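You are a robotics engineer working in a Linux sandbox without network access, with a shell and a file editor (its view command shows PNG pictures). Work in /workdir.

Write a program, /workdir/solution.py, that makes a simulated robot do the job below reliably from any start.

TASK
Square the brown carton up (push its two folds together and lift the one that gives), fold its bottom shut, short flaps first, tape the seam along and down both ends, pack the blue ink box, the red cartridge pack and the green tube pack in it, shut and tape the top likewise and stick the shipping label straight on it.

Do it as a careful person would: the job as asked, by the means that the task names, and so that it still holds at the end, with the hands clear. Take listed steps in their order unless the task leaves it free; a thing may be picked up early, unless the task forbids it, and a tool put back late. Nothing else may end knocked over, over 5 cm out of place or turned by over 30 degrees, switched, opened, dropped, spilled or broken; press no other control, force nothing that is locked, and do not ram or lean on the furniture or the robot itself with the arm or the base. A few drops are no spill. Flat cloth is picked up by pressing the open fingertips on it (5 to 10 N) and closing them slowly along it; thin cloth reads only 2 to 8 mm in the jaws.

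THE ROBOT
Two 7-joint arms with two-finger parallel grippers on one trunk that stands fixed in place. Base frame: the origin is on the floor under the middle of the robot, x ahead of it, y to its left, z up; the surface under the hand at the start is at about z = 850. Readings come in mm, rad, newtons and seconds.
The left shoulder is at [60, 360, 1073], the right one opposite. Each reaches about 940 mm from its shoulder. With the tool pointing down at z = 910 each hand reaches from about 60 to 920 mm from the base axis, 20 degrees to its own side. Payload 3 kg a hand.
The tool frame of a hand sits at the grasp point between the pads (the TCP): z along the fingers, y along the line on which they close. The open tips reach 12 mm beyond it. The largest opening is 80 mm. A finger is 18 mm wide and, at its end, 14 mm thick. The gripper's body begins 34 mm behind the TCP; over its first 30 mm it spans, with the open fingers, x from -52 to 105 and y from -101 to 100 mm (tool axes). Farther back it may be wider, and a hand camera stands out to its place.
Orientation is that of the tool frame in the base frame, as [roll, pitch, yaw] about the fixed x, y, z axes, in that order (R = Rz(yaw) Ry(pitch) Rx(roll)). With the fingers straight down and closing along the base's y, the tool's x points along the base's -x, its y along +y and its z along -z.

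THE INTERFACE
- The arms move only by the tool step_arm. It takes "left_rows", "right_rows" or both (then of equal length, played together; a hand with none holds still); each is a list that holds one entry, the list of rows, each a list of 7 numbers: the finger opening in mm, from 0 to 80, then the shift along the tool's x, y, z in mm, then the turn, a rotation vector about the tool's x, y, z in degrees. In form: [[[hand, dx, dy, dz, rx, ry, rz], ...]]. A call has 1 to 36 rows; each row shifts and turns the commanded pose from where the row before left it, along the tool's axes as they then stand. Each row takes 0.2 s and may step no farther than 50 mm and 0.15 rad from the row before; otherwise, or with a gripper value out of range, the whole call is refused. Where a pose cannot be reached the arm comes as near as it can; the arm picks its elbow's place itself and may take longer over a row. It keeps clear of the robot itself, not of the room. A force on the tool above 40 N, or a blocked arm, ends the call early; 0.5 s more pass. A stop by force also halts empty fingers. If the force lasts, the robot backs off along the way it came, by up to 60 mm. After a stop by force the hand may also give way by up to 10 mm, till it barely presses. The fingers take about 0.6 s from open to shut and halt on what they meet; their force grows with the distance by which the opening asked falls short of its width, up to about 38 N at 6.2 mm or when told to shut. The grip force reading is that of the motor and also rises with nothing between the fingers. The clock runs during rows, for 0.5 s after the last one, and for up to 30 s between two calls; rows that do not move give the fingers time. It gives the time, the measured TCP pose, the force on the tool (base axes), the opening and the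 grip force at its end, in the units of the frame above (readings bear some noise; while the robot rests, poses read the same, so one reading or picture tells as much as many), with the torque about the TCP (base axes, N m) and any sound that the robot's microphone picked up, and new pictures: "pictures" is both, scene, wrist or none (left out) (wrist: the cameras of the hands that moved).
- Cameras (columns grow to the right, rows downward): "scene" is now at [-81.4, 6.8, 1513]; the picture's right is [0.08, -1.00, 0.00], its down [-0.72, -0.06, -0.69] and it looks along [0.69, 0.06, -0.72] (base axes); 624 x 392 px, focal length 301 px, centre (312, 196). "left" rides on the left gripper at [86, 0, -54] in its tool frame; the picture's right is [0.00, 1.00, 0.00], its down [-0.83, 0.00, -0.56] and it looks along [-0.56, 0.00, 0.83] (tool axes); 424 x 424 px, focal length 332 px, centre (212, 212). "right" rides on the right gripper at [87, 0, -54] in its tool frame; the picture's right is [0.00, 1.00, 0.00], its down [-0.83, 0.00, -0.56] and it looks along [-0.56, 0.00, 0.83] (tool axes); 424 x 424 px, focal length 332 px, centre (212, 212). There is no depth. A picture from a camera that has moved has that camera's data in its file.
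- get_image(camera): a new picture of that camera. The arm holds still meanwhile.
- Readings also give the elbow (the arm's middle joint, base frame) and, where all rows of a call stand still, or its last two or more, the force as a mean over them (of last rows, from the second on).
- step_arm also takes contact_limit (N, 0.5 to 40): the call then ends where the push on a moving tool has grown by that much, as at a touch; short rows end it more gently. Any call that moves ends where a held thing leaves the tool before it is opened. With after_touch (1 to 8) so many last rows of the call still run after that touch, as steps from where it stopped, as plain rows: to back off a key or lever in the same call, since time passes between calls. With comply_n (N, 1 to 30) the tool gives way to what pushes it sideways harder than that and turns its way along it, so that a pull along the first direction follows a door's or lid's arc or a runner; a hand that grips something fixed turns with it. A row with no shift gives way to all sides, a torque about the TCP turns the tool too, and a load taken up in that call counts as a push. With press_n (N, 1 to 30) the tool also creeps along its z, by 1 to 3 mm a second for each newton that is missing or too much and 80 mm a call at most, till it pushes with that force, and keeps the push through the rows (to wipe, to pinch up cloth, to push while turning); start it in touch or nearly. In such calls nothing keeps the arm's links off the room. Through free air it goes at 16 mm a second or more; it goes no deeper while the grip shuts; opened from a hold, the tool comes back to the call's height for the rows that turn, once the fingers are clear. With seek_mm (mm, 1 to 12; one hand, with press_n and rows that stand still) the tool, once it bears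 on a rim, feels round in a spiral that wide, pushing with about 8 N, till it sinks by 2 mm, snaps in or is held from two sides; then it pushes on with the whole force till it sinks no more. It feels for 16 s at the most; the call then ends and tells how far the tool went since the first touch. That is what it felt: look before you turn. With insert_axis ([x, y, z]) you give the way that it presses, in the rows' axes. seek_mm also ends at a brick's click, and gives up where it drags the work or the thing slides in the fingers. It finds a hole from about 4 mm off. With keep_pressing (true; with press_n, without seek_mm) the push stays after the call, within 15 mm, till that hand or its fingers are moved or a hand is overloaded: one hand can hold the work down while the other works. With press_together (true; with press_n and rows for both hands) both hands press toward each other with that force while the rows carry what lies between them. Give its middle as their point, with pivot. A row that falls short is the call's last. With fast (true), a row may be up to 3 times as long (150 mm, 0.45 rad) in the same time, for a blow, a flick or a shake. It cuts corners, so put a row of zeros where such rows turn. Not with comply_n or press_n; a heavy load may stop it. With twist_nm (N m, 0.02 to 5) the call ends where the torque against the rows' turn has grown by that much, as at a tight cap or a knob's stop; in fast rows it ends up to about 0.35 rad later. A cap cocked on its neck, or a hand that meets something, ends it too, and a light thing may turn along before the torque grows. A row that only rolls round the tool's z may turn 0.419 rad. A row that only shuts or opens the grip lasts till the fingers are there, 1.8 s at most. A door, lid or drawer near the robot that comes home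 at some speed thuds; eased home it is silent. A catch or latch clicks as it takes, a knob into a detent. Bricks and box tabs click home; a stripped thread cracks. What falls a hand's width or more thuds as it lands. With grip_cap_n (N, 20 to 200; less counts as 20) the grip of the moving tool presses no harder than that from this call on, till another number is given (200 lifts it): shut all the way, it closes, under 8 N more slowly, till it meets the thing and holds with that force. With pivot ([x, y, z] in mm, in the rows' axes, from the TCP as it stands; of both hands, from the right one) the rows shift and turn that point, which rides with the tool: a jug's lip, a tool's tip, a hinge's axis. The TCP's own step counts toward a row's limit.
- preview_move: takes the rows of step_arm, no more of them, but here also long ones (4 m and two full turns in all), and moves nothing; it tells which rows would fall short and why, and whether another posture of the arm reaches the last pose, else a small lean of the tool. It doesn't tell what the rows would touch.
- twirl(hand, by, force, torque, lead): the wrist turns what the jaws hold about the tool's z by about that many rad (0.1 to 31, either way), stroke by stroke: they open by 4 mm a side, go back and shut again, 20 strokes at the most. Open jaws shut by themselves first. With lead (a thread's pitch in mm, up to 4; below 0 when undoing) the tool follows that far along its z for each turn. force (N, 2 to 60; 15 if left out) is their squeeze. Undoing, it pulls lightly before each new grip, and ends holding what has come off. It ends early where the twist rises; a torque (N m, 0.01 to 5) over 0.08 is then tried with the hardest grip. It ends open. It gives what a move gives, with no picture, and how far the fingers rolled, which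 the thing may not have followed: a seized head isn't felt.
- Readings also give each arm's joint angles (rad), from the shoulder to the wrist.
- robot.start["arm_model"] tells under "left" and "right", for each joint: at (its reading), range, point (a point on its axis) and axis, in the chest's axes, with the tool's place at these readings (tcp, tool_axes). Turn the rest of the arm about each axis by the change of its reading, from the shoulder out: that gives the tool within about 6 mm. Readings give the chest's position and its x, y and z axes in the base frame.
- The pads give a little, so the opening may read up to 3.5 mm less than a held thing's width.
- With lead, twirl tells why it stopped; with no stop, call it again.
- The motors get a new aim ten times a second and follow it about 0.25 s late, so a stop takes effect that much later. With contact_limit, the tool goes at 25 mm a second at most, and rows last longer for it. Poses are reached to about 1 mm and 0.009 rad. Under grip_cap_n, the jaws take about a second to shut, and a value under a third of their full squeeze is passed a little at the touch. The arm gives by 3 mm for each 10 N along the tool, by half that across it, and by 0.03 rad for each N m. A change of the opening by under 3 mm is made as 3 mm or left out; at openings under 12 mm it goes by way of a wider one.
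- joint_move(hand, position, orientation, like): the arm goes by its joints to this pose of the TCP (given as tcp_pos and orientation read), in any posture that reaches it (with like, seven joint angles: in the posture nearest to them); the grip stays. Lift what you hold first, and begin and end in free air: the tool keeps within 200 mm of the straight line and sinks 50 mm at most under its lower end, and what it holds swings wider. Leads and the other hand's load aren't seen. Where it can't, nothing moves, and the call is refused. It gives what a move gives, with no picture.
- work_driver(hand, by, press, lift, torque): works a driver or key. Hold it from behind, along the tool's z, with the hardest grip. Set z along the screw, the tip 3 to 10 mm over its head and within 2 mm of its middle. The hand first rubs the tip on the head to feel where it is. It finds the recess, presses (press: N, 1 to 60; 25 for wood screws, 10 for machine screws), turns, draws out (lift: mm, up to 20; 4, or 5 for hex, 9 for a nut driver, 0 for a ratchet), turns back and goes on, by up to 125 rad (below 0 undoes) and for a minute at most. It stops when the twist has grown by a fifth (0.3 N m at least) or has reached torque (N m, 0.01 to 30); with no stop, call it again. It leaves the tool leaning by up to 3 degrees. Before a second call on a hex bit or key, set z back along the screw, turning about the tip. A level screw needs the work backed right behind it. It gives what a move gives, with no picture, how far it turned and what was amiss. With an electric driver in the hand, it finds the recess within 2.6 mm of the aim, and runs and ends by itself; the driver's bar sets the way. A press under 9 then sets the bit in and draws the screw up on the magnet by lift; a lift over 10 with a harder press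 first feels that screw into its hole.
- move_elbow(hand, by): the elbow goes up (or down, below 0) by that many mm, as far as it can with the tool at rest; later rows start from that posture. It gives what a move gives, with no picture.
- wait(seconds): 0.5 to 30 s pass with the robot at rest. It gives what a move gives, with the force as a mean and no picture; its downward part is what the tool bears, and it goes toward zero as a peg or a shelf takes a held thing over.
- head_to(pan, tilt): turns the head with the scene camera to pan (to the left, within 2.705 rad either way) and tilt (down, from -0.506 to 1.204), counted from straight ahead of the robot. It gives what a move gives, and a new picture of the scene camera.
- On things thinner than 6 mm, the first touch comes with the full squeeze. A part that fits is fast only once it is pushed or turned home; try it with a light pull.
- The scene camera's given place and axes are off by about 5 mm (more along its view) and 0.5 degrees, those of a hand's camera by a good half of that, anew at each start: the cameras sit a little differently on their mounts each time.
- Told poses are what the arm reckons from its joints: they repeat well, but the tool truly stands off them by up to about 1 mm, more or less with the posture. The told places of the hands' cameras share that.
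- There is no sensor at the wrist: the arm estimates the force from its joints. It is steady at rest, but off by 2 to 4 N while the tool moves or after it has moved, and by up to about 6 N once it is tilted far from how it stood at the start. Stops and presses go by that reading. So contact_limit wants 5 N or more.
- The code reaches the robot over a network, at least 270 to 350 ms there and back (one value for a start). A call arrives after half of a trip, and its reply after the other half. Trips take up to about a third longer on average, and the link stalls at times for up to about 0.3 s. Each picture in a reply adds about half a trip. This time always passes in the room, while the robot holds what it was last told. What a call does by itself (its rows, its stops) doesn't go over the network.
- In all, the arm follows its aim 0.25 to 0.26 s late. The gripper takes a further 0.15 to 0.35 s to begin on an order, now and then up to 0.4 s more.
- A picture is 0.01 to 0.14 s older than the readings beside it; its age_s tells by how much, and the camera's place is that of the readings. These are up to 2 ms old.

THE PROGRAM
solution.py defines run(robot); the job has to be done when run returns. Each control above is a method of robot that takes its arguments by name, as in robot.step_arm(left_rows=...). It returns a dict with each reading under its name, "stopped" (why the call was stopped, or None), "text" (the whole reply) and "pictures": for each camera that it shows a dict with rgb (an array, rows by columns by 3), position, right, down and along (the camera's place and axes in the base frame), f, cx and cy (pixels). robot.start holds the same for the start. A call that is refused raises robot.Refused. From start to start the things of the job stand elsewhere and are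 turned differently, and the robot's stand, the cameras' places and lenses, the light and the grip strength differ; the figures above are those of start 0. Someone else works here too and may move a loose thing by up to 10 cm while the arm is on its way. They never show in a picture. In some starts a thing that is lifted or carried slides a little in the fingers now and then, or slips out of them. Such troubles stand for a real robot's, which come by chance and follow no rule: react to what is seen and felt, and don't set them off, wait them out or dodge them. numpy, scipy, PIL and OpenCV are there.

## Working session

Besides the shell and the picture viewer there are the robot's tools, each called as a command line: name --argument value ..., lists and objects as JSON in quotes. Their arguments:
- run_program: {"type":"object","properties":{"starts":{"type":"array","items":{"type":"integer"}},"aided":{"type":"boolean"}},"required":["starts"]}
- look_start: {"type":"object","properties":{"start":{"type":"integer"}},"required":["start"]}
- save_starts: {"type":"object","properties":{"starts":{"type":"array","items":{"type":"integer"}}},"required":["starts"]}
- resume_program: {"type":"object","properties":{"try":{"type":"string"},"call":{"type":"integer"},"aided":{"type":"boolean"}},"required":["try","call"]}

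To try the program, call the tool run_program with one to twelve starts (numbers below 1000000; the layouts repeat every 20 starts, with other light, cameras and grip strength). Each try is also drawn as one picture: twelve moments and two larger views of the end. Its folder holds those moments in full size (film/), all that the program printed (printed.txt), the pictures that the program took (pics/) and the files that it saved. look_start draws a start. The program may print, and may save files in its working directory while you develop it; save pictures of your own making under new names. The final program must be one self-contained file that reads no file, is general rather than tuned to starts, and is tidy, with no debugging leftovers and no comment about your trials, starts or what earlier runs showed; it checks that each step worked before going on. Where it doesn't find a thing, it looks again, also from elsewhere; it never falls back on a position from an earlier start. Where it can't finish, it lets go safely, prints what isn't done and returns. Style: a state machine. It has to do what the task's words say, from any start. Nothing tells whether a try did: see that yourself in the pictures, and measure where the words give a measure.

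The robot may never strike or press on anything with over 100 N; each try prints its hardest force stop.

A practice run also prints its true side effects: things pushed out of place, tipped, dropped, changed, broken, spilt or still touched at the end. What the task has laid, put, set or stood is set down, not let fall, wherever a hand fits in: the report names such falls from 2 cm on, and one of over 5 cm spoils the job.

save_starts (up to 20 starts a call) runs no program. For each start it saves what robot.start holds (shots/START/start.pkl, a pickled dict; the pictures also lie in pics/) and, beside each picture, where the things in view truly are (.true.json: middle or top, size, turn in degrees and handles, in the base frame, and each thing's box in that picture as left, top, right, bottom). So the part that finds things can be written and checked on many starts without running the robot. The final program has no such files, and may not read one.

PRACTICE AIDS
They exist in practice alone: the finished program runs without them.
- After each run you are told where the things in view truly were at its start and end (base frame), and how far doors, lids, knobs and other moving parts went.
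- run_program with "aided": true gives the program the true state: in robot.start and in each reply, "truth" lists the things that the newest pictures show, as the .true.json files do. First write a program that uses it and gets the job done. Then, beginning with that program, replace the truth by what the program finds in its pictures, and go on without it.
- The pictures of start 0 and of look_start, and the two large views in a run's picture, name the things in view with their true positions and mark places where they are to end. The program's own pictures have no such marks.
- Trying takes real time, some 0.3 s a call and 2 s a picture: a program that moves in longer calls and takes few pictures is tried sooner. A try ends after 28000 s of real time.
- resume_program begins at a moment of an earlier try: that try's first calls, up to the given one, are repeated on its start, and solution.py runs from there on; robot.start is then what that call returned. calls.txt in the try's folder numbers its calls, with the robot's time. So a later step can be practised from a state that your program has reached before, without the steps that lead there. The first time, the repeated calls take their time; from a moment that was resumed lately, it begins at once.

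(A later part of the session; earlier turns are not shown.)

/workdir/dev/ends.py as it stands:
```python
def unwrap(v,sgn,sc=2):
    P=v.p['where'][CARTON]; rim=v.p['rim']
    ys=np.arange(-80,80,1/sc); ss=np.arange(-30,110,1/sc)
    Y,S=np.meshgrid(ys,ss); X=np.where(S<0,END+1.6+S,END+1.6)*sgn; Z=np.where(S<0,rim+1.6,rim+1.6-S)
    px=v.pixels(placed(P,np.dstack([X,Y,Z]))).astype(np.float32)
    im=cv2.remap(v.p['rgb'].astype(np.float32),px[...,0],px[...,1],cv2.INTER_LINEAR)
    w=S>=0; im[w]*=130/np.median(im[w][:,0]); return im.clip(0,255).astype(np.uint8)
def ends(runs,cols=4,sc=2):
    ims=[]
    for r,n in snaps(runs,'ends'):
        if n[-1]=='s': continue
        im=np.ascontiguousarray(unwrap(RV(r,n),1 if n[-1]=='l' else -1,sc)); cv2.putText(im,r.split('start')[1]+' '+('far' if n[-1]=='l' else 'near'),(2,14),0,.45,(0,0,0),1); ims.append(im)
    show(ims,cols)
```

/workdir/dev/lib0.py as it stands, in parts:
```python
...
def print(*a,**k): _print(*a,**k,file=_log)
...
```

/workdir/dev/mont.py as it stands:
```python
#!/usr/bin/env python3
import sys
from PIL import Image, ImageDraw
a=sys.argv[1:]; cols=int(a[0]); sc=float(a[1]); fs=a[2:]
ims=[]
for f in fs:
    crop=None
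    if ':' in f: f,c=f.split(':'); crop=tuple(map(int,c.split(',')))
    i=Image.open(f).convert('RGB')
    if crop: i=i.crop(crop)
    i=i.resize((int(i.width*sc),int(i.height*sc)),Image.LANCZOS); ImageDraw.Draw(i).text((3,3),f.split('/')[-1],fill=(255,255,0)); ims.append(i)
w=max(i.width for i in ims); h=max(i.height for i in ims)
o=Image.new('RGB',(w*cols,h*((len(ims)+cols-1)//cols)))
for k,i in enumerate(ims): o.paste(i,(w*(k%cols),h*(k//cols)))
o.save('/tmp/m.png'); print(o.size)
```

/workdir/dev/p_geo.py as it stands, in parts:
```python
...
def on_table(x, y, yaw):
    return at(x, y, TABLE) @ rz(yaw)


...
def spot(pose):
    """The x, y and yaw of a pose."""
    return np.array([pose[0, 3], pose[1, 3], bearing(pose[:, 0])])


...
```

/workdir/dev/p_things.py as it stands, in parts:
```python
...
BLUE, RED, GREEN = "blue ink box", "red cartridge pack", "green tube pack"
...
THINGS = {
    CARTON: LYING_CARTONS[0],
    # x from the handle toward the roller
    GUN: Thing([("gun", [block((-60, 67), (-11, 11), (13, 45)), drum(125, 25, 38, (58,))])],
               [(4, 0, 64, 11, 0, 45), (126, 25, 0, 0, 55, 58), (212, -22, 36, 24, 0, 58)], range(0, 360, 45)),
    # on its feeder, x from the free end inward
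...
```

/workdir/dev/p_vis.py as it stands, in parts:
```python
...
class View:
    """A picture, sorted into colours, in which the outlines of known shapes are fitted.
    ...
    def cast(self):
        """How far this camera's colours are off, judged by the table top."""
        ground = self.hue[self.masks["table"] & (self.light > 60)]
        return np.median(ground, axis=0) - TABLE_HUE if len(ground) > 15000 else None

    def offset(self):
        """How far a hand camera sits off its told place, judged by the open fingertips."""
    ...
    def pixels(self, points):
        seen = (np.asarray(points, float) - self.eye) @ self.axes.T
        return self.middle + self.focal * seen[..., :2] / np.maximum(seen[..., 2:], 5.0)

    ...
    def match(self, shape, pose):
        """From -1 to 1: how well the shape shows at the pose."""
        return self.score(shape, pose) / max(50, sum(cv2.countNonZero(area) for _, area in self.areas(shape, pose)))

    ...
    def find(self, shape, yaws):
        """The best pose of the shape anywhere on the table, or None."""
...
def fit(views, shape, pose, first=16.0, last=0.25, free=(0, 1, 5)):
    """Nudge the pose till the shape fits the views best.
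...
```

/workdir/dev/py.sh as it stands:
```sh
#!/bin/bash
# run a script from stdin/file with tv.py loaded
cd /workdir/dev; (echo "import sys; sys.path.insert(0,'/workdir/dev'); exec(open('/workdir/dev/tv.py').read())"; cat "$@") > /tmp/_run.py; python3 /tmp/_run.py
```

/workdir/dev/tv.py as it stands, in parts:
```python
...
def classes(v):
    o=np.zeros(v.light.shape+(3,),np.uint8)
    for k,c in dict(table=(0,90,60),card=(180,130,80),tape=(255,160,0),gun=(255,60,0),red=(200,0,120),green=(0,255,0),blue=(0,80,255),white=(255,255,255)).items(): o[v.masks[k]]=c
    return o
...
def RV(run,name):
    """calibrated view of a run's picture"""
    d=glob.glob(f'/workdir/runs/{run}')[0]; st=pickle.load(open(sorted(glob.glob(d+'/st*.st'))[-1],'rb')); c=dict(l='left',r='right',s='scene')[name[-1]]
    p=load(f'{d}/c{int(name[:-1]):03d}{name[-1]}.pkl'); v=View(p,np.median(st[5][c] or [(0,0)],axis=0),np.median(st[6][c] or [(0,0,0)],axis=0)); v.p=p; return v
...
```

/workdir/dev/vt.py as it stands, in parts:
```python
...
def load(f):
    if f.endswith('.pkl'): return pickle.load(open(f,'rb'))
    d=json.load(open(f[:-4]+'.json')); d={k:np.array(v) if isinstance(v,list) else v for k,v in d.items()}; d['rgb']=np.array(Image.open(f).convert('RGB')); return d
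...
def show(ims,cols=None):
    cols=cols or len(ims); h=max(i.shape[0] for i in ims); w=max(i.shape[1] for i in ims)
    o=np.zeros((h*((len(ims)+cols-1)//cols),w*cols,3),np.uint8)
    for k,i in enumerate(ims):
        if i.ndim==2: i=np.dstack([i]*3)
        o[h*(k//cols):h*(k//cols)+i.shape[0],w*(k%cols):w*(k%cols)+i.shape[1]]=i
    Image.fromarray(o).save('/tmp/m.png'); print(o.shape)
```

```bash
cd /workdir && ls runs/088_start73 runs/088_start73/film; ls runs/088_start73/pics | grep png | tr '\n' ' '; echo; cat runs/088_start73/printed.txt | head -20; ls runs/088_start75/pics | grep png | tr '\n' ' '; echo; cat runs/088_start75/printed.txt | head; cat dev/tv.py
```

```text
runs/088_start73:
calls.txt
film
film.png
pics
printed.txt
solution.py

runs/088_start73/film:
00_0s.png
01_577s.png
02_666s.png
03_729s.png
04_759s.png
05_774s.png
06_809s.png
07_834s.png
08_843s.png
09_849s.png
10_879s.png
11_883s.png
000_left.png 000_right.png 000_scene.png 006_scene.png 007_scene.png 010_left.png 011_right.png 019_left.png 020_right.png 023_left.png 024_right.png 026_left.png 027_right.png 034_right.png 043_left.png 045_right.png 058_left.png 059_right.png 079_right.png 084_right.png 092_right.png 099_right.png 102_right.png 147_right.png 155_right.png 162_left.png 163_right.png 165_left.png 166_right.png 179_left.png 180_right.png 182_left.png 183_right.png 188_left.png 189_right.png 196_left.png 204_right.png 223_left.png 226_left.png 233_right.png 244_left.png 246_left.png 254_scene.png 255_scene.png 257_left.png 259_left.png 261_left.png 264_scene.png 265_scene.png 266_scene.png 267_scene.png 268_scene.png 269_scene.png 270_scene.png 271_scene.png 273_scene.png 274_scene.png 276_left.png 278_left.png 281_scene.png 282_scene.png 283_scene.png 284_scene.png 285_scene.png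 286_scene.png 287_scene.png 288_scene.png 290_scene.png 291_scene.png 293_left.png 295_left.png 298_scene.png 299_scene.png 300_scene.png 301_scene.png 302_scene.png 303_scene.png 304_scene.png 305_scene.png 307_scene.png 308_scene.png 310_left.png 312_left.png 315_scene.png 316_scene.png 317_scene.png 318_scene.png 319_scene.png 320_scene.png 321_scene.png 322_scene.png 324_scene.png 325_scene.png 327_left.png 329_left.png 332_scene.png 333_scene.png 334_scene.png 335_scene.png 336_scene.png 337_scene.png 338_scene.png 339_scene.png 341_scene.png 342_scene.png 344_left.png 346_left.png 349_scene.png 350_scene.png 351_scene.png 352_scene.png 353_scene.png 354_scene.png 355_scene.png 356_scene.png 358_scene.png 359_scene.png 361_left.png 363_left.png 366_scene.png 367_scene.png 368_scene.png 369_scene.png 370_scene.png 371_scene.png 372_scene.png 373_scene.png 375_scene.png 376_scene.png 378_left.png 380_left.png 383_scene.png 384_scene.png 385_scene.png 386_scene.png 387_scene.png 388_scene.png 389_scene.png 390_scene.png 392_scene.png 393_scene.png 395_left.png 397_left.png 400_scene.png 401_scene.png 402_scene.png 403_scene.png 404_scene.png 405_scene.png 406_scene.png 407_scene.png 409_scene.png 410_scene.png 412_left.png 414_left.png 417_scene.png 418_scene.png 419_scene.png 420_scene.png 421_scene.png 422_scene.png 423_scene.png 424_scene.png 
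Could not yet pack the green tube pack: stopped in row 9 (left hand): the force on the tool changed by as much as was asked; the commanded pose now lies on the row's line, as far along as the tool got.
Could not yet pack the green tube pack: not found: green tube pack.
Could not yet pack the green tube pack: not found: green tube pack.
Could not yet pack the green tube pack: not found: green tube pack.
Could not yet pack the green tube pack: not found: green tube pack.
Could not yet pack the green tube pack: not found: green tube pack.
Could not yet pack the green tube pack: not found: green tube pack.
Could not yet pack the green tube pack: not found: green tube pack.
Could not yet pack the green tube pack: not found: green tube pack.
Could not yet pack the green tube pack: not found: green tube pack.
Could not yet pack the green tube pack: not found: green tube pack.
Not done: pack the green tube pack, shut and tape its top, stick the label on.
000_left.png 000_right.png 000_scene.png 005_scene.png 006_scene.png 009_left.png 010_right.png 019_left.png 020_right.png 022_left.png 023_right.png 026_left.png 027_right.png 030_left.png 031_right.png 033_left.png 034_right.png 042_right.png 051_left.png 053_right.png 066_left.png 067_right.png 086_right.png 091_right.png 098_right.png 100_right.png 143_right.png 149_left.png 150_right.png 153_left.png 154_right.png 167_left.png 168_right.png 170_left.png 171_right.png 176_left.png 177_right.png 184_left.png 192_right.png 212_left.png 214_left.png 221_right.png 233_left.png 235_left.png 244_scene.png 245_scene.png 247_left.png 249_left.png 252_scene.png 253_scene.png 254_scene.png 255_scene.png 256_scene.png 257_scene.png 258_scene.png 259_scene.png 261_scene.png 262_scene.png 264_left.png 266_left.png 269_scene.png 270_scene.png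 271_scene.png 272_scene.png 273_scene.png 274_scene.png 275_scene.png 276_scene.png 278_scene.png 279_scene.png 281_left.png 283_left.png 286_scene.png 287_scene.png 288_scene.png 289_scene.png 290_scene.png 291_scene.png 292_scene.png 293_scene.png 295_scene.png 296_scene.png 298_left.png 300_left.png 303_scene.png 304_scene.png 305_scene.png 306_scene.png 307_scene.png 308_scene.png 309_scene.png 310_scene.png 312_scene.png 313_scene.png 315_left.png 317_left.png 320_scene.png 321_scene.png 322_scene.png 323_scene.png 324_scene.png 325_scene.png 326_scene.png 327_scene.png 329_scene.png 330_scene.png 332_left.png 334_left.png 337_scene.png 338_scene.png 339_scene.png 340_scene.png 341_scene.png 342_scene.png 343_scene.png 344_scene.png 346_scene.png 347_scene.png 349_left.png 351_left.png 354_scene.png 355_scene.png 356_scene.png 357_scene.png 358_scene.png 359_scene.png 360_scene.png 361_scene.png 363_scene.png 364_scene.png 366_left.png 368_left.png 371_scene.png 372_scene.png 373_scene.png 374_scene.png 375_scene.png 376_scene.png 377_scene.png 378_scene.png 380_scene.png 381_scene.png 383_left.png 385_left.png 388_scene.png 389_scene.png 390_scene.png 391_scene.png 392_scene.png 393_scene.png 394_scene.png 395_scene.png 397_scene.png 398_scene.png 400_left.png 402_left.png 405_scene.png 406_scene.png 407_scene.png 408_scene.png 409_scene.png 410_scene.png 411_scene.png 412_scene.png 
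Could not yet pack the green tube pack: stopped in row 7 (left hand): the held thing left the tool; the commanded pose is now the measured one.
Could not yet pack the green tube pack: not found: green tube pack.
Could not yet pack the green tube pack: not found: green tube pack.
Could not yet pack the green tube pack: not found: green tube pack.
Could not yet pack the green tube pack: not found: green tube pack.
Could not yet pack the green tube pack: not found: green tube pack.
Could not yet pack the green tube pack: not found: green tube pack.
Could not yet pack the green tube pack: not found: green tube pack.
Could not yet pack the green tube pack: not found: green tube pack.
Could not yet pack the green tube pack: not found: green tube pack.
import time,pickle,glob,os
from lay import L,things
for f in('p_geo','p_vis','p_things'):
    if os.path.exists(f'/workdir/dev/{f}.py'): exec(open(f'/workdir/dev/{f}.py').read())
from vt import load,show
np.set_printoptions(precision=1,suppress=True,linewidth=170)
def draw(p,shape,pose,sc=1,col=(255,255,0)):
    v=View(p); im=cv2.resize((255*(p['rgb']/255.)**.7).astype(np.uint8),None,fx=sc,fy=sc,interpolation=cv2.INTER_CUBIC)
    for _,parts in shape:
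        for part in parts: cv2.polylines(im,[cv2.convexHull(np.round(((v.pixels(placed(pose,part))+.5)*sc-.5)*16).astype(np.int32))],True,col,1,cv2.LINE_AA,4)
    return im
def classes(v):
    o=np.zeros(v.light.shape+(3,),np.uint8)
    for k,c in dict(table=(0,90,60),card=(180,130,80),tape=(255,160,0),gun=(255,60,0),red=(200,0,120),green=(0,255,0),blue=(0,80,255),white=(255,255,255)).items(): o[v.masks[k]]=c
    return o
def err(pose,true,period=360):
    e=spot(inv(on_table(*true))@pose); e[2]=wrap(e[2],period); return e
def stat(n,E):
    E=np.array(E); print(f'{n:14s} n={len(E)} mean',E.mean(0),'sd',E.std(0),'max',np.abs(E[:,:3]).max(0),'min',np.round(E[:,3:].min(0),2))
CAMP=np.array([86.5,0,-54.]); CAMR=np.column_stack([[0,1,0],[-.826,0,-.5635],[-.5635,0,.826]])
def tool(p):
    A=np.column_stack([p['right'],p['down'],p['along']]); R=Rotation.from_matrix(A@CAMR.T).as_matrix(); T=np.eye(4); T[:3,:3]=R; T[:3,3]=p['position']-R@CAMP; return T
_C={}
def V(k,n,cal=True):
    cam='s' if n=='scene' else 'l' if n in('flatl','blue','red','green','parkl') else 'r'
    if (k,cam) not in _C:
        ns=dict(s=['scene'],l=['parkl','flatl','blue'],r=['parkr','flatr','gun'])[cam]; vs=[View(load(L[k]['dir']+f'/{m}.pkl')) for m in ns]
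        _C[k,cam]=(vs[0].cast(),np.zeros(3) if cam=='s' else np.median([o for o in(v.offset() for v in vs) if o is not None],axis=0))
    return View(load(L[k]['dir']+f'/{n}.pkl'),_C[k,cam][0],_C[k,cam][1]*cal)
KS=[k for k in L if os.path.exists(L[k]['dir']+'/flatl.pkl')]
def RV(run,name):
    """calibrated view of a run's picture"""
    d=glob.glob(f'/workdir/runs/{run}')[0]; st=pickle.load(open(sorted(glob.glob(d+'/st*.st'))[-1],'rb')); c=dict(l='left',r='right',s='scene')[name[-1]]
    p=load(f'{d}/c{int(name[:-1]):03d}{name[-1]}.pkl'); v=View(p,np.median(st[5][c] or [(0,0)],axis=0),np.median(st[6][c] or [(0,0,0)],axis=0)); v.p=p; return v
def dv(v,shape=(),pose=None,sc=1,col=(255,255,0)):
    im=cv2.resize((255*(v.p['rgb']/255.)**.8).astype(np.uint8),None,fx=sc,fy=sc,interpolation=cv2.INTER_CUBIC)
    for _,parts in shape:
        for part in parts: cv2.polylines(im,[cv2.convexHull(np.round(((v.pixels(placed(pose,part))+.5)*sc-.5)*16).astype(np.int32))],True,col,1,cv2.LINE_AA,4)
    return im
def snaps(runs,tag,cam=None):
    """[(run, name)] of the pictures with that tag"""
    o=[]
    for d in sorted(sum((glob.glob(f'/workdir/runs/{g}') for g in runs.split()),[])):
        for l in open(d+'/log.txt'):
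            w=l.split()
            if w[2:4]==['snap',tag] and (cam is None or w[4][-1]==cam): o.append((d.split('/')[-1],w[4]))
    return o
def TR(v): return {t['name']:t for t in v.p['truth'] or []}
def gun_truth(p):
    """handle's place in the tool frame and the droop angle"""
    g={t['name']:t for t in p['truth']}.get('red tape gun')
    if not g: return np.full(3,np.nan)
    h,c=placed(inv(p['tcp']['right']),[g['handles'][0],g['centre']]); d=c-h
    return np.r_[h[[0,2]],np.degrees(np.arctan2(d[2],-d[0]))]
exec(open('/workdir/dev/ends.py').read())
```

```bash
cd /workdir && python3 dev/mont.py 3 1 runs/088_start73/pics/{246_left,257_left,254_scene}.png runs/088_start75/pics/{235_left,247_left,244_scene}.png; sed -n 244,262p runs/088_start73/calls.txt | cut -c1-200; sed -n 234,250p runs/088_start75/calls.txt | cut -c1-200; cat dev/vt.py dev/lay.py; cat runs/088_start73/pics/254_scene.json
```

```text
(1872, 848)
244 583.6 s get_image
245 586.0 s head_to
246 586.5 s get_image
247 588.2 s head_to
248 588.6 s get_image
249 590.4 s wait
250 591.8 s head_to
251 592.3 s get_image
252 601.0 s step_arm
253 601.3 s get_image
254 605.1 s step_arm
255 605.4 s get_image
256 607.2 s step_arm
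257 611.5 s joint_move
258 612.8 s head_to
259 613.2 s get_image
260 619.1 s head_to
261 619.6 s get_image
262 621.9 s head_to
234 569.5 s get_image
235 571.6 s head_to
236 572.0 s get_image
237 573.9 s wait
238 575.3 s head_to
239 575.7 s get_image
240 584.3 s step_arm
241 584.6 s get_image
242 589.6 s step_arm
243 589.9 s get_image
244 591.8 s step_arm
245 593.6 s joint_move
246 594.9 s head_to
247 595.4 s get_image
248 600.7 s head_to
249 601.2 s get_image
250 603.5 s head_to
import numpy as np, cv2, pickle, json
from PIL import Image
def load(f):
    if f.endswith('.pkl'): return pickle.load(open(f,'rb'))
    d=json.load(open(f[:-4]+'.json')); d={k:np.array(v) if isinstance(v,list) else v for k,v in d.items()}; d['rgb']=np.array(Image.open(f).convert('RGB')); return d
def proj(p,P):
    d=np.asarray(P,float)-p['position']; z=d@p['along']
    return np.stack([p['cx']+p['f']*(d@p['right'])/z,p['cy']+p['f']*(d@p['down'])/z],-1)
def ray(p,u,v): return p['along']+p['right']*(u-p['cx'])/p['f']+p['down']*(v-p['cy'])/p['f']
def rect(p,o,ex,ey,xr,yr,s=4,grid=10):
    xs=np.arange(xr[0],xr[1],1/s); ys=np.arange(yr[1],yr[0],-1/s)
    P=np.array(o,float)+xs[None,:,None]*np.array(ex)+ys[:,None,None]*np.array(ey)
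    uv=(proj(p,P)-0.5).astype(np.float32)
    im=cv2.remap(p['rgb'],uv[...,0],uv[...,1],cv2.INTER_CUBIC)
    im=(255*(im/255.)**0.7).astype(np.uint8)
    ov=im.copy()
    for x in range(int(np.ceil(xr[0]/grid))*grid,xr[1],grid):
        cv2.line(ov,(int((x-xr[0])*s),0),(int((x-xr[0])*s),9999),(0,255,255) if x%(5*grid)==0 else (255,255,255),1)
    for y in range(int(np.ceil(yr[0]/grid))*grid,yr[1],grid):
        cv2.line(ov,(0,int((yr[1]-y)*s)),(9999,int((yr[1]-y)*s)),(0,255,255) if y%(5*grid)==0 else (255,255,255),1)
    im=cv2.addWeighted(im,.75,ov,.25,0)
    for x in range(int(np.ceil(xr[0]/grid/2))*grid*2,xr[1],grid*2): cv2.putText(im,str(x),(int((x-xr[0])*s)+1,10),0,.33,(255,255,0))
    for y in range(int(np.ceil(yr[0]/grid/2))*grid*2,yr[1],grid*2): cv2.putText(im,str(y),(0,int((yr[1]-y)*s)-1),0,.33,(255,255,0))
    return im
def show(ims,cols=None):
    cols=cols or len(ims); h=max(i.shape[0] for i in ims); w=max(i.shape[1] for i in ims)
    o=np.zeros((h*((len(ims)+cols-1)//cols),w*cols,3),np.uint8)
    for k,i in enumerate(ims):
        if i.ndim==2: i=np.dstack([i]*3)
        o[h*(k//cols):h*(k//cols)+i.shape[0],w*(k%cols):w*(k%cols)+i.shape[1]]=i
    Image.fromarray(o).save('/tmp/m.png'); print(o.shape)
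"""True layouts: L[k] = dict(dir, flat=(x,y,yaw), gun=(hx,hy,yaw), label=(x,y,yaw of pinched end->far end), feeder, leaf, blue/red/green)"""
import json,glob,pickle,numpy as np
def things(T):
    o={}
    if 'brown carton back wall' in T and 'brown carton left wall' in T:
        b=T['brown carton back wall']; l=T['brown carton left wall']; d=np.array(l['centre'][:2])-b['pivot'][:2]; a=np.arctan2(-d[0],d[1]); ey=d/np.linalg.norm(d)
        o['flat']=np.r_[(np.array(l['centre'][:2])-110*ey+b['pivot'][:2]+185*ey+b['centre'][:2]+75*ey)/3,np.degrees(a)]
    for k,n,dy in(('label','shipping label',90),('feeder','label feeder',90),('leaf','carton leaflet',90),('blue','blue ink box',0),('red','red cartridge pack',0),('green','green tube pack',0)):
        if n in T: o[k]=np.r_[T[n]['centre'][:2],T[n]['yaw']+dy]
    if 'red tape gun' in T: g=T['red tape gun']; o['gun']=np.r_[g['handles'][0][:2],g['yaw']]
    return o
L={}
for d in glob.glob('/workdir/runs/03[456]_start*'):
    k=int(d.split('start')[1])%20; T={}
    for f in glob.glob(f'/workdir/shots/{k}/pics/*.true.json'): T.update({t['name']:t for t in json.load(open(f))['things']})
    for f in glob.glob(d+'/*.pkl'): T.update({t['name']:t for t in pickle.load(open(f,'rb'))['truth']})
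    L[k]=dict(things(T),dir=d)
L=dict(sorted(L.items()))
{"position": [-80.9, 0.2, 1513.4], "right": [0.0017, -1.0, 0.0], "down": [-0.7166, -0.0012, -0.6975], "along": [0.6975, 0.0012, -0.7166], "f": 323.3, "cx": 312.0, "cy": 196.0, "age_s": 0.11}
```

View /tmp/m.png

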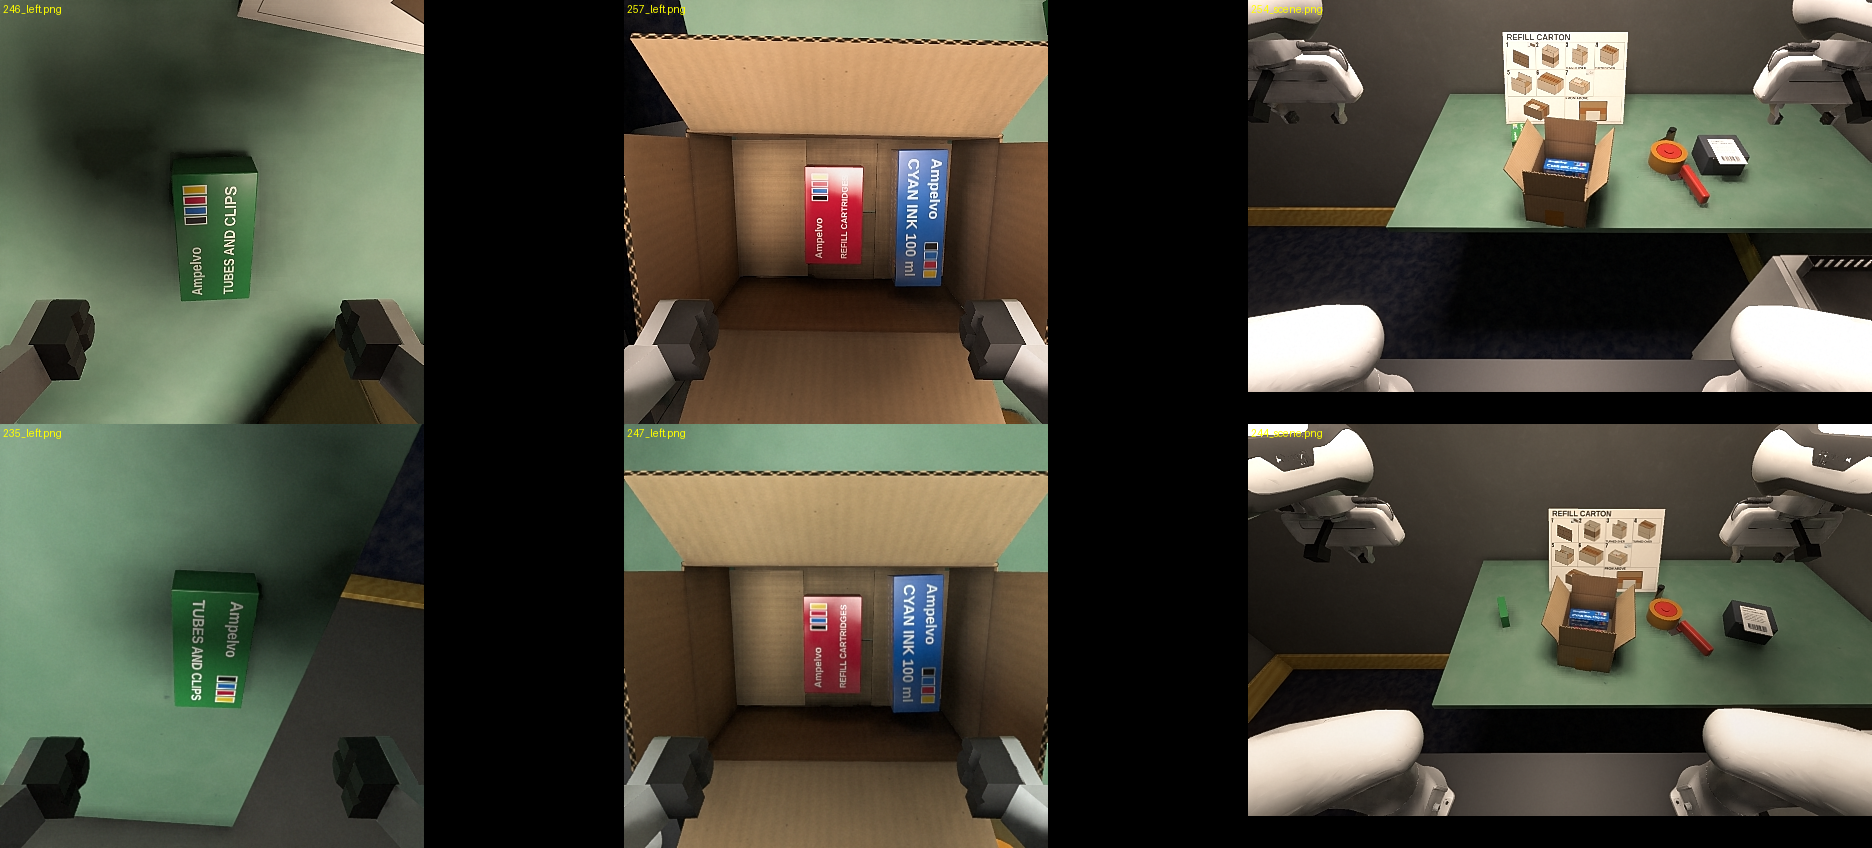

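```bash
cd /workdir && python3 dev/mont.py 3 1 runs/088_start73/pics/{259_left,261_left,278_left}.png runs/088_start75/pics/{249_left,266_left}.png runs/088_start73/film/11_883s.png; grep -n "" runs/088_start73/calls.txt | sed -n 228,244p;  grep -n "" runs/088_start75/calls.txt | sed -n 218,236p; cat dev/dbg.py
```

```text
(1920, 848)
228:228 549.6 s head_to
229:229 550.0 s get_image
230:230 551.8 s head_to
231:231 552.2 s get_image
232:232 554.1 s wait
233:233 555.5 s head_to
234:234 556.0 s get_image
235:235 565.0 s step_arm
236:236 565.3 s get_image
237:237 569.1 s step_arm
238:238 569.4 s get_image
239:239 571.2 s step_arm
240:240 575.5 s joint_move
241:241 576.8 s head_to
242:242 577.2 s get_image
243:243 583.1 s head_to
244:244 583.6 s get_image
218:218 536.0 s head_to
219:219 536.4 s get_image
220:220 538.2 s wait
221:221 539.7 s head_to
222:222 540.1 s get_image
223:223 549.4 s step_arm
224:224 549.7 s get_image
225:225 554.7 s step_arm
226:226 555.0 s get_image
227:227 556.9 s step_arm
228:228 558.7 s joint_move
229:229 560.0 s head_to
230:230 560.5 s get_image
231:231 566.2 s head_to
232:232 566.7 s get_image
233:233 569.0 s head_to
234:234 569.5 s get_image
235:235 571.6 s head_to
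236:236 572.0 s get_image


# ======================= DEV ONLY
import pickle, base64, zlib, traceback, time
from PIL import Image
np.set_printoptions(precision=1, suppress=True, linewidth=200)
_log = open('log.txt', 'a', buffering=1)
def log(*a): print(*a, file=_log)
class Spy:
    def __init__(s, r): s.r = r; s.start = r.start; s.Refused = r.Refused; s.n = 0; s.truth = {}; s.last = r.start; s.clock = r.start.get('clock', 0)
    def __getattr__(s, name):
        def f(**k):
            if name == 'step_arm' and PROBE and not k.pop('_p', 0):
                n = max(len(v[0]) for a, v in k.items() if a.endswith('_rows'))
                for i in range(0, n, PROBE):
                    o = f(**{a: [v[0][i:i+PROBE]] if a.endswith('_rows') else v for a, v in k.items()}, _p=1)
                    p = s.get_image(camera='scene'); log(f'  #{s.n} P{i}/{n}', true_spot(s, CARTON, 0), tstate(p), *(np.round(o[h+'_force']).astype(int) for h in HANDS))
                    if o['stopped'] or 'short by' in o['text']: break
                return o
            o = getattr(s.r, name)(**k); s.n += 1; s.last = o; s.clock = o.get('clock', s.clock)
            for t in o.get('truth') or []: s.truth[t['name']] = t
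            for l in o['text'].split('\n'):
                if not l.startswith(('clock','left_','right_','chest','head pan','left joints allow','right joints allow','taken','stopped: None')) and l.strip(): log(f'  #{s.n} T', l[:170])
            if name in('step_arm','joint_move','move_elbow'):
                hs = [h for h in HANDS if h+'_rows' in k or k.get('hand') == h]
                log(f'  #{s.n} m', ' | '.join(f"{h[0]}{np.array(o[h+'_tcp_pos'])} F{np.array(o[h+'_force'])} g{o[h+'_finger_gap']} e{o[h+'_elbow'][2]:.0f}" for h in hs))
                log(f'  #{s.n} q', ' | '.join(f"{h[0]}{np.round(o[h+'_joint angles'],2).tolist()}" for h in hs))
            for c, p in (o.get('pictures') or {}).items():
                if name == 'get_image':
                    Image.fromarray(p['rgb']).save(f'c{s.n:03d}{c[0]}.png'); pickle.dump(dict(p, truth=o.get('truth'), tcp={h: JOB.arms.pose(h) for h in HANDS}, where=dict(JOB.bench.where), grip=JOB.grip, rim=JOB.rim), open(f'c{s.n:03d}{c[0]}.pkl', 'wb'))
            return o
        return f
def tstate(o):
    s = ''
    for t in o.get('truth') or []:
        n = t['name']
        if 'now' in t: s += ''.join(w[0] for w in n.split()[2:]) + f"={t['now']:.0f} " if abs(t['now']) > .5 else ''
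    return s
def true_spot(spy, name, flat):
    T = spy.truth
    try:
        if name == CARTON:
            b = T['brown carton back wall']; l = T['brown carton left wall']
            if flat:
                d = np.array(l['centre'][:2]) - b['pivot'][:2]; ey = d/np.linalg.norm(d)
                return np.r_[(np.array(l['centre'][:2])-110*ey+b['pivot'][:2]+185*ey+b['centre'][:2]+75*ey)/3, np.degrees(np.arctan2(-d[0], d[1]))]
            r = T['brown carton right wall']; return np.r_[np.add(l['centre'][:2], r['centre'][:2])/2, wrap(bearing(np.subtract(l['centre'], r['centre'])), 180)]
        if name == GUN: g = T['red tape gun']; return np.r_[g['handles'][0][:2], g['yaw']]
        return np.r_[T[name]['centre'][:2], T[name]['yaw'] + (90 if name == LABEL else 0)]
    except KeyError: return None
def instrument(job, spy):
    def wrapm(name):
        f = getattr(Job, name)
        def g(self, *a, **k):
            top = name in STATE_NAMES
            if top:
                log(f'{name.upper()} #{spy.n} t{spy.clock:.0f}')
                st = {k_: v for k_, v in self.__dict__.items() if k_ not in ('arms', 'cameras', 'bench') and not callable(v)}; st['_retry'] = getattr(self.retry, '__name__', 'look_around')
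                pickle.dump((name, spy.n, st, self.arms.aim, self.arms.opening, self.cameras.casts, self.cameras.offsets, {n: tuple(t) for n, t in self.bench.things.items()}, self.bench.where, self.bench.table), open(f'st{spy.n:03d}.st', 'wb'))
                if name == STOP_AT[0]:
                    STOP_AT[1] -= 1
                    if STOP_AT[1] <= 0: raise SystemExit
            try: r = f(self, *a, **k)
            except Trouble as e:
                if top: log('TROUBLE', name, str(e)[:150]); spy.get_image(camera='scene'); log('  S', tstate(spy.last))
                raise
            if name == 'sight':
                t = true_spot(spy, a[0], self.bench.things[CARTON].solids[0][2] > 120); e = ''
                if t is not None: e = spot(r) - t; e[2] = wrap(e[2], 180)
                log(f'  #{spy.n} sight', a[0], spot(r), 'err', e, 'fit', np.round(np.multiply(self.matches, 100)).astype(int), self.bench.things[a[0]].angle, tstate(spy.last) if a[0] == CARTON else '')
            return r
        g.__name__ = name; g.__doc__ = f.__doc__; setattr(Job, name, g)
    for n in STATE_NAMES + ['sight']: wrapm(n)
    for n in [n for n in globals() if n.startswith('place_for')]:
        def mk(f, n=n):
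            def g(*a):
                t = time.time(); r = f(*a); log('  ', n, spot(r), f'{time.time()-t:.1f}s'); return r
            return g
        globals()[n] = mk(globals()[n])
def run(robot):
    global SPY, JOB
    SPY = spy = Spy(robot); JOB = job = Job(spy); instrument(job, spy); first = 'look_around'
    if RESUME:
        first, spy.n, st, job.arms.aim, job.arms.opening, job.cameras.casts, job.cameras.offsets, th, job.bench.where, job.bench.table = pickle.loads(zlib.decompress(base64.b64decode(RESUME)))
        job.__dict__.update(st); job.retry = getattr(job, st.get('_retry', first)); job.bench.things = {n: THINGS[n] if n != CARTON or t[1][0][2] > 120 else rebuilt(t) for n, t in th.items()}
    try: job.run(getattr(job, first))
    except (SystemExit, Trouble): pass
    except Exception: log(traceback.format_exc()[-700:])
    log(f'END #{spy.n} t{spy.clock:.0f}')
    

def probe(n):
    global PROBE
    PROBE = n
PROBE = 0

def rebuilt(t):
    rim = t[1][0][-1] - FLAP; rim = RIM_BOTTOM if rim > 150 else RIM_TOP
    return SPREAD_CARTON if t[1][0][3] > 100 else carton_thing(rim) if max(p[:, 2].max() for p in t[0][0][1]) > rim + 30 else carton_thing(rim, 90, 90)

def snap(tag, *cams):
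    for c in cams: JOB.cameras.look(c); log(f'  #{SPY.n} q snap {tag} {SPY.n}{c[0]}')

def gun_truth():
    p = SPY.get_image(camera='right'); g = {t['name']: t for t in p.get('truth') or []}.get('red tape gun')
    if not g: return None
    h, c = placed(inv(JOB.arms.pose(RIGHT)), [g['handles'][0], g['centre']]); d = c - h
    return np.r_[h[[0, 2]], np.degrees(np.arctan2(d[2], -d[0]))]
```

View /tmp/m.png

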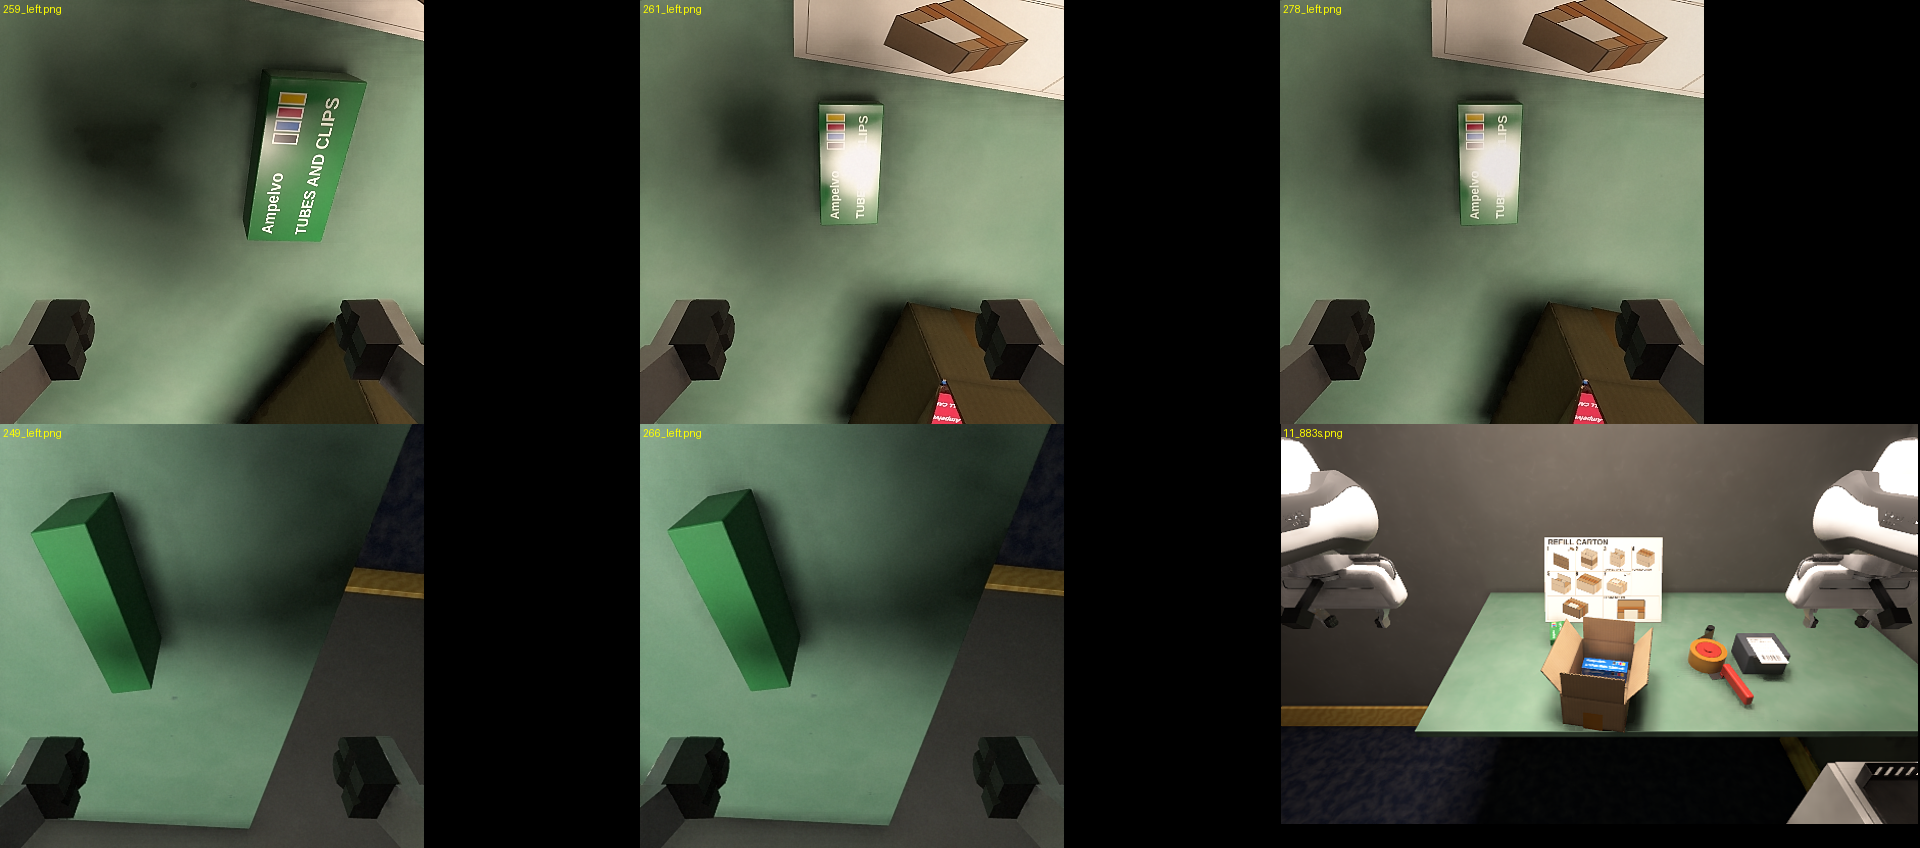

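```bash
cd /workdir
cat >> dev/tv.py <<'E'
_F={}
def FV(f):
    """calibrated view of a picture in a run's pics folder"""
    d,b=os.path.split(f); c=b[:-4].split('_')[1]
    if (d,c) not in _F:
        vs=[View(load(g)) for g in sorted(glob.glob(f'{d}/*_{c}.png'))[:9]]
        _F[d,c]=(np.median([x for x in (v.cast() for v in vs) if x is not None] or [(0,0)],axis=0),np.median([x for x in (v.offset() for v in vs if c!='scene') if x is not None] or [(0,0,0)],axis=0))
    p=load(f); v=View(p,*_F[d,c]); v.p=p; return v
E
cat > /tmp/a.py <<'E'
R='/workdir/runs/088_start'
ims=[]
for f,tr in ((R+'73/pics/259_left.png',(843,136,-30)),(R+'73/pics/261_left.png',(843,136,-30)),(R+'75/pics/249_left.png',(584,202,15)),(R+'73/pics/254_scene.png',(843,136,-30)),(R+'75/pics/244_scene.png',(584,202,15))):
    v=FV(f); sh=THINGS[GREEN].shape
    p=fit([v],sh,on_table(*tr)); q=v.find(sh,THINGS[GREEN].yaws)
    print(f[-24:],spot(p),round(v.match(sh,p),2),None if q is None else spot(q),'eye',v.eye,'nadir',v.pixels((*v.eye[:2],876)))
    ims+=[classes(v)]
show(ims,3)
E
dev/py.sh /tmp/a.py
```

```text
tart73/pics/259_left.png [841.1 135.2   8.9] 0.31 [842.  135.5   9. ] eye [ 916.8  211.  1054.2] nadir [194.7   5.6]
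tart73/pics/261_left.png [836.3 136.8   8. ] -0.3 None eye [ 919.8  175.  1144. ] nadir [172.6  65.3]
tart75/pics/249_left.png [594.1 194.1   5.6] 0.63 [ 596.5  194.7 -173.5] eye [ 475.8  249.  1042.5] nadir [213.5 -46.7]
art73/pics/254_scene.png [989.  166.4  -4.3] 0.3 None eye [ -80.9    0.2 1513.4] nadir [311.5 510.2]
art75/pics/244_scene.png [603.1 192.4  16.5] 0.02 None eye [ -81.     0.  1513.2] nadir [311.5 449.8]
(848, 1872, 3)
```

View /tmp/m.png

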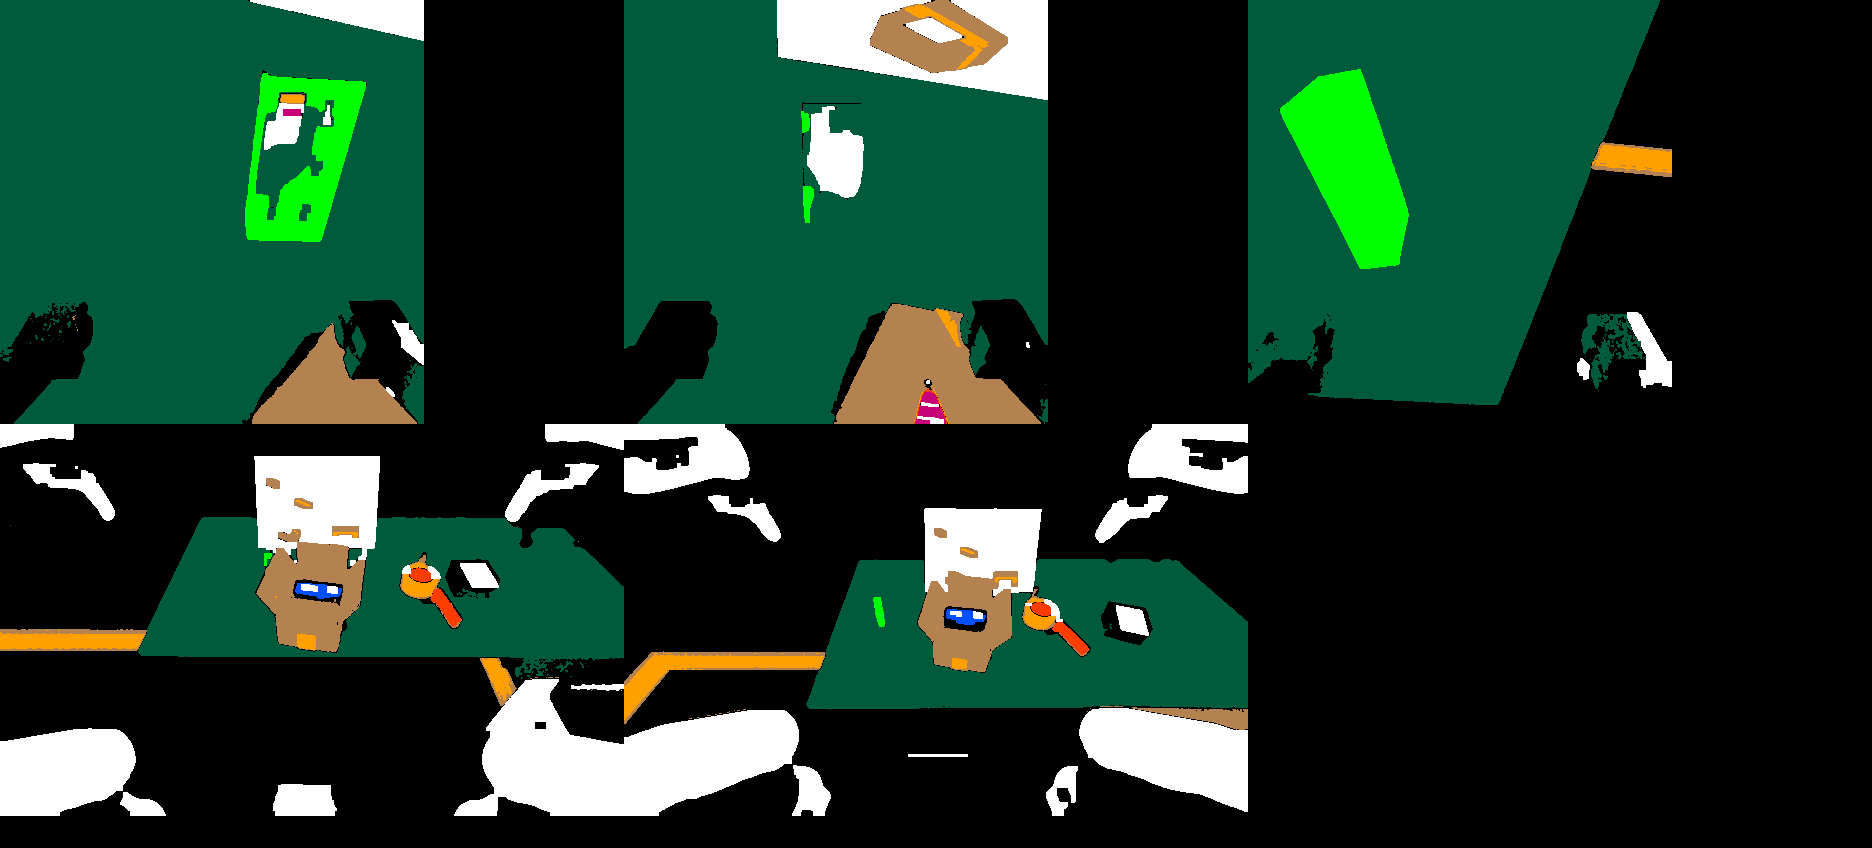

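```bash
cd /workdir && cat > dev/packset.py <<'E'
import re
S=[]
for d in sorted(glob.glob('/workdir/runs/0[4-8]*_start*')):
    if not os.path.exists(d+'/log.txt'): continue
    for l in open(d+'/log.txt'):
        m=re.match(r'\s+#(\d+) sight (blue ink box|red cartridge pack|green tube pack)',l)
        if m and os.path.exists(f'{d}/c{int(m[1]):03d}l.pkl'):
            p=load(f'{d}/c{int(m[1]):03d}l.pkl'); t={t['name']:t for t in p.get('truth') or []}.get(m[2])
            if t and 'where' in p: S.append((os.path.basename(d),m[1]+'l',m[2],(*t['centre'][:2],t['yaw']),spot(p['where'][m[2]])))
pickle.dump(S,open('/tmp/packset.pkl','wb'))
print(len(S),len({s[0].split('_')[1] for s in S}),sum(s[2]==GREEN for s in S))
E
dev/py.sh /workdir/dev/packset.py; nproc; free -g | head -2; cat dev/py.sh
```

```text
183 22 53
2
               total        used        free      shared  buff/cache   available
Mem:               3           0           3           0           0           3
#!/bin/bash
# run a script from stdin/file with tv.py loaded
cd /workdir/dev; (echo "import sys; sys.path.insert(0,'/workdir/dev'); exec(open('/workdir/dev/tv.py').read())"; cat "$@") > /tmp/_run.py; python3 /tmp/_run.py
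```

```bash
cd /workdir && cat > /tmp/a.py <<'E'
R='/workdir/runs/088_start'
def bare(v,thr=0.25,k=15):
    sharp=np.linalg.norm(np.gradient(cv2.GaussianBlur(np.sqrt(v.rgb[...,0]),(0,0),0.7)),axis=0)
    return cv2.morphologyEx((v.masks['table']&(sharp<thr)).astype(np.uint8),cv2.MORPH_OPEN,np.ones((k,k)))>0,sharp
ims=[]
S=pickle.load(open('/tmp/packset.pkl','rb'))
vs=[FV(R+f) for f in ('73/pics/259_left.png','73/pics/261_left.png','75/pics/249_left.png','73/pics/254_scene.png')]
G=[RV(s[0],s[1]) for s in S if s[2]==GREEN]; T=[s for s in S if s[2]==GREEN]
m=[v.match(THINGS[GREEN].shape,on_table(*s[3])) for v,s in zip(G,T)]
o=np.argsort(m)[:4]; print([(T[i][:2],round(m[i],2)) for i in o])
vs+=[G[i] for i in o]
for v in vs:
    b,s=bare(v,0.15); im=classes(v); im[v.masks['table']&~b&~v.masks['green']]=(255,255,0); ims+=[im]
    print(np.percentile(s[b],[50,99,99.9]).round(3).tolist())
show(ims,4)
E
dev/py.sh /tmp/a.py
```

```text
[(('055_start56', '191l'), 0.11), (('058_start56', '186l'), 0.15), (('079_start56', '256l'), 0.15), (('065_start42', '221l'), 0.18)]
[0.036, 0.121, 0.143]
[0.031, 0.121, 0.144]
[0.034, 0.117, 0.143]
[0.038, 0.128, 0.147]
[0.036, 0.112, 0.139]
[0.036, 0.112, 0.139]
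[0.032, 0.118, 0.144]
[0.036, 0.115, 0.141]
(848, 2496, 3)
```

```bash
cd /workdir && sed -i 's/bare(v,0.15)/bare(v,0.25,13)/; s/ims+=\[im\]/ims+=[cv2.resize(im[:392,:424] if im.shape[1]==424 else im[:,100:524],None,fx=.8,fy=.8,interpolation=cv2.INTER_NEAREST)]/' /tmp/a.py && dev/py.sh /tmp/a.py | tail -1
```

```text
(628, 1356, 3)
```

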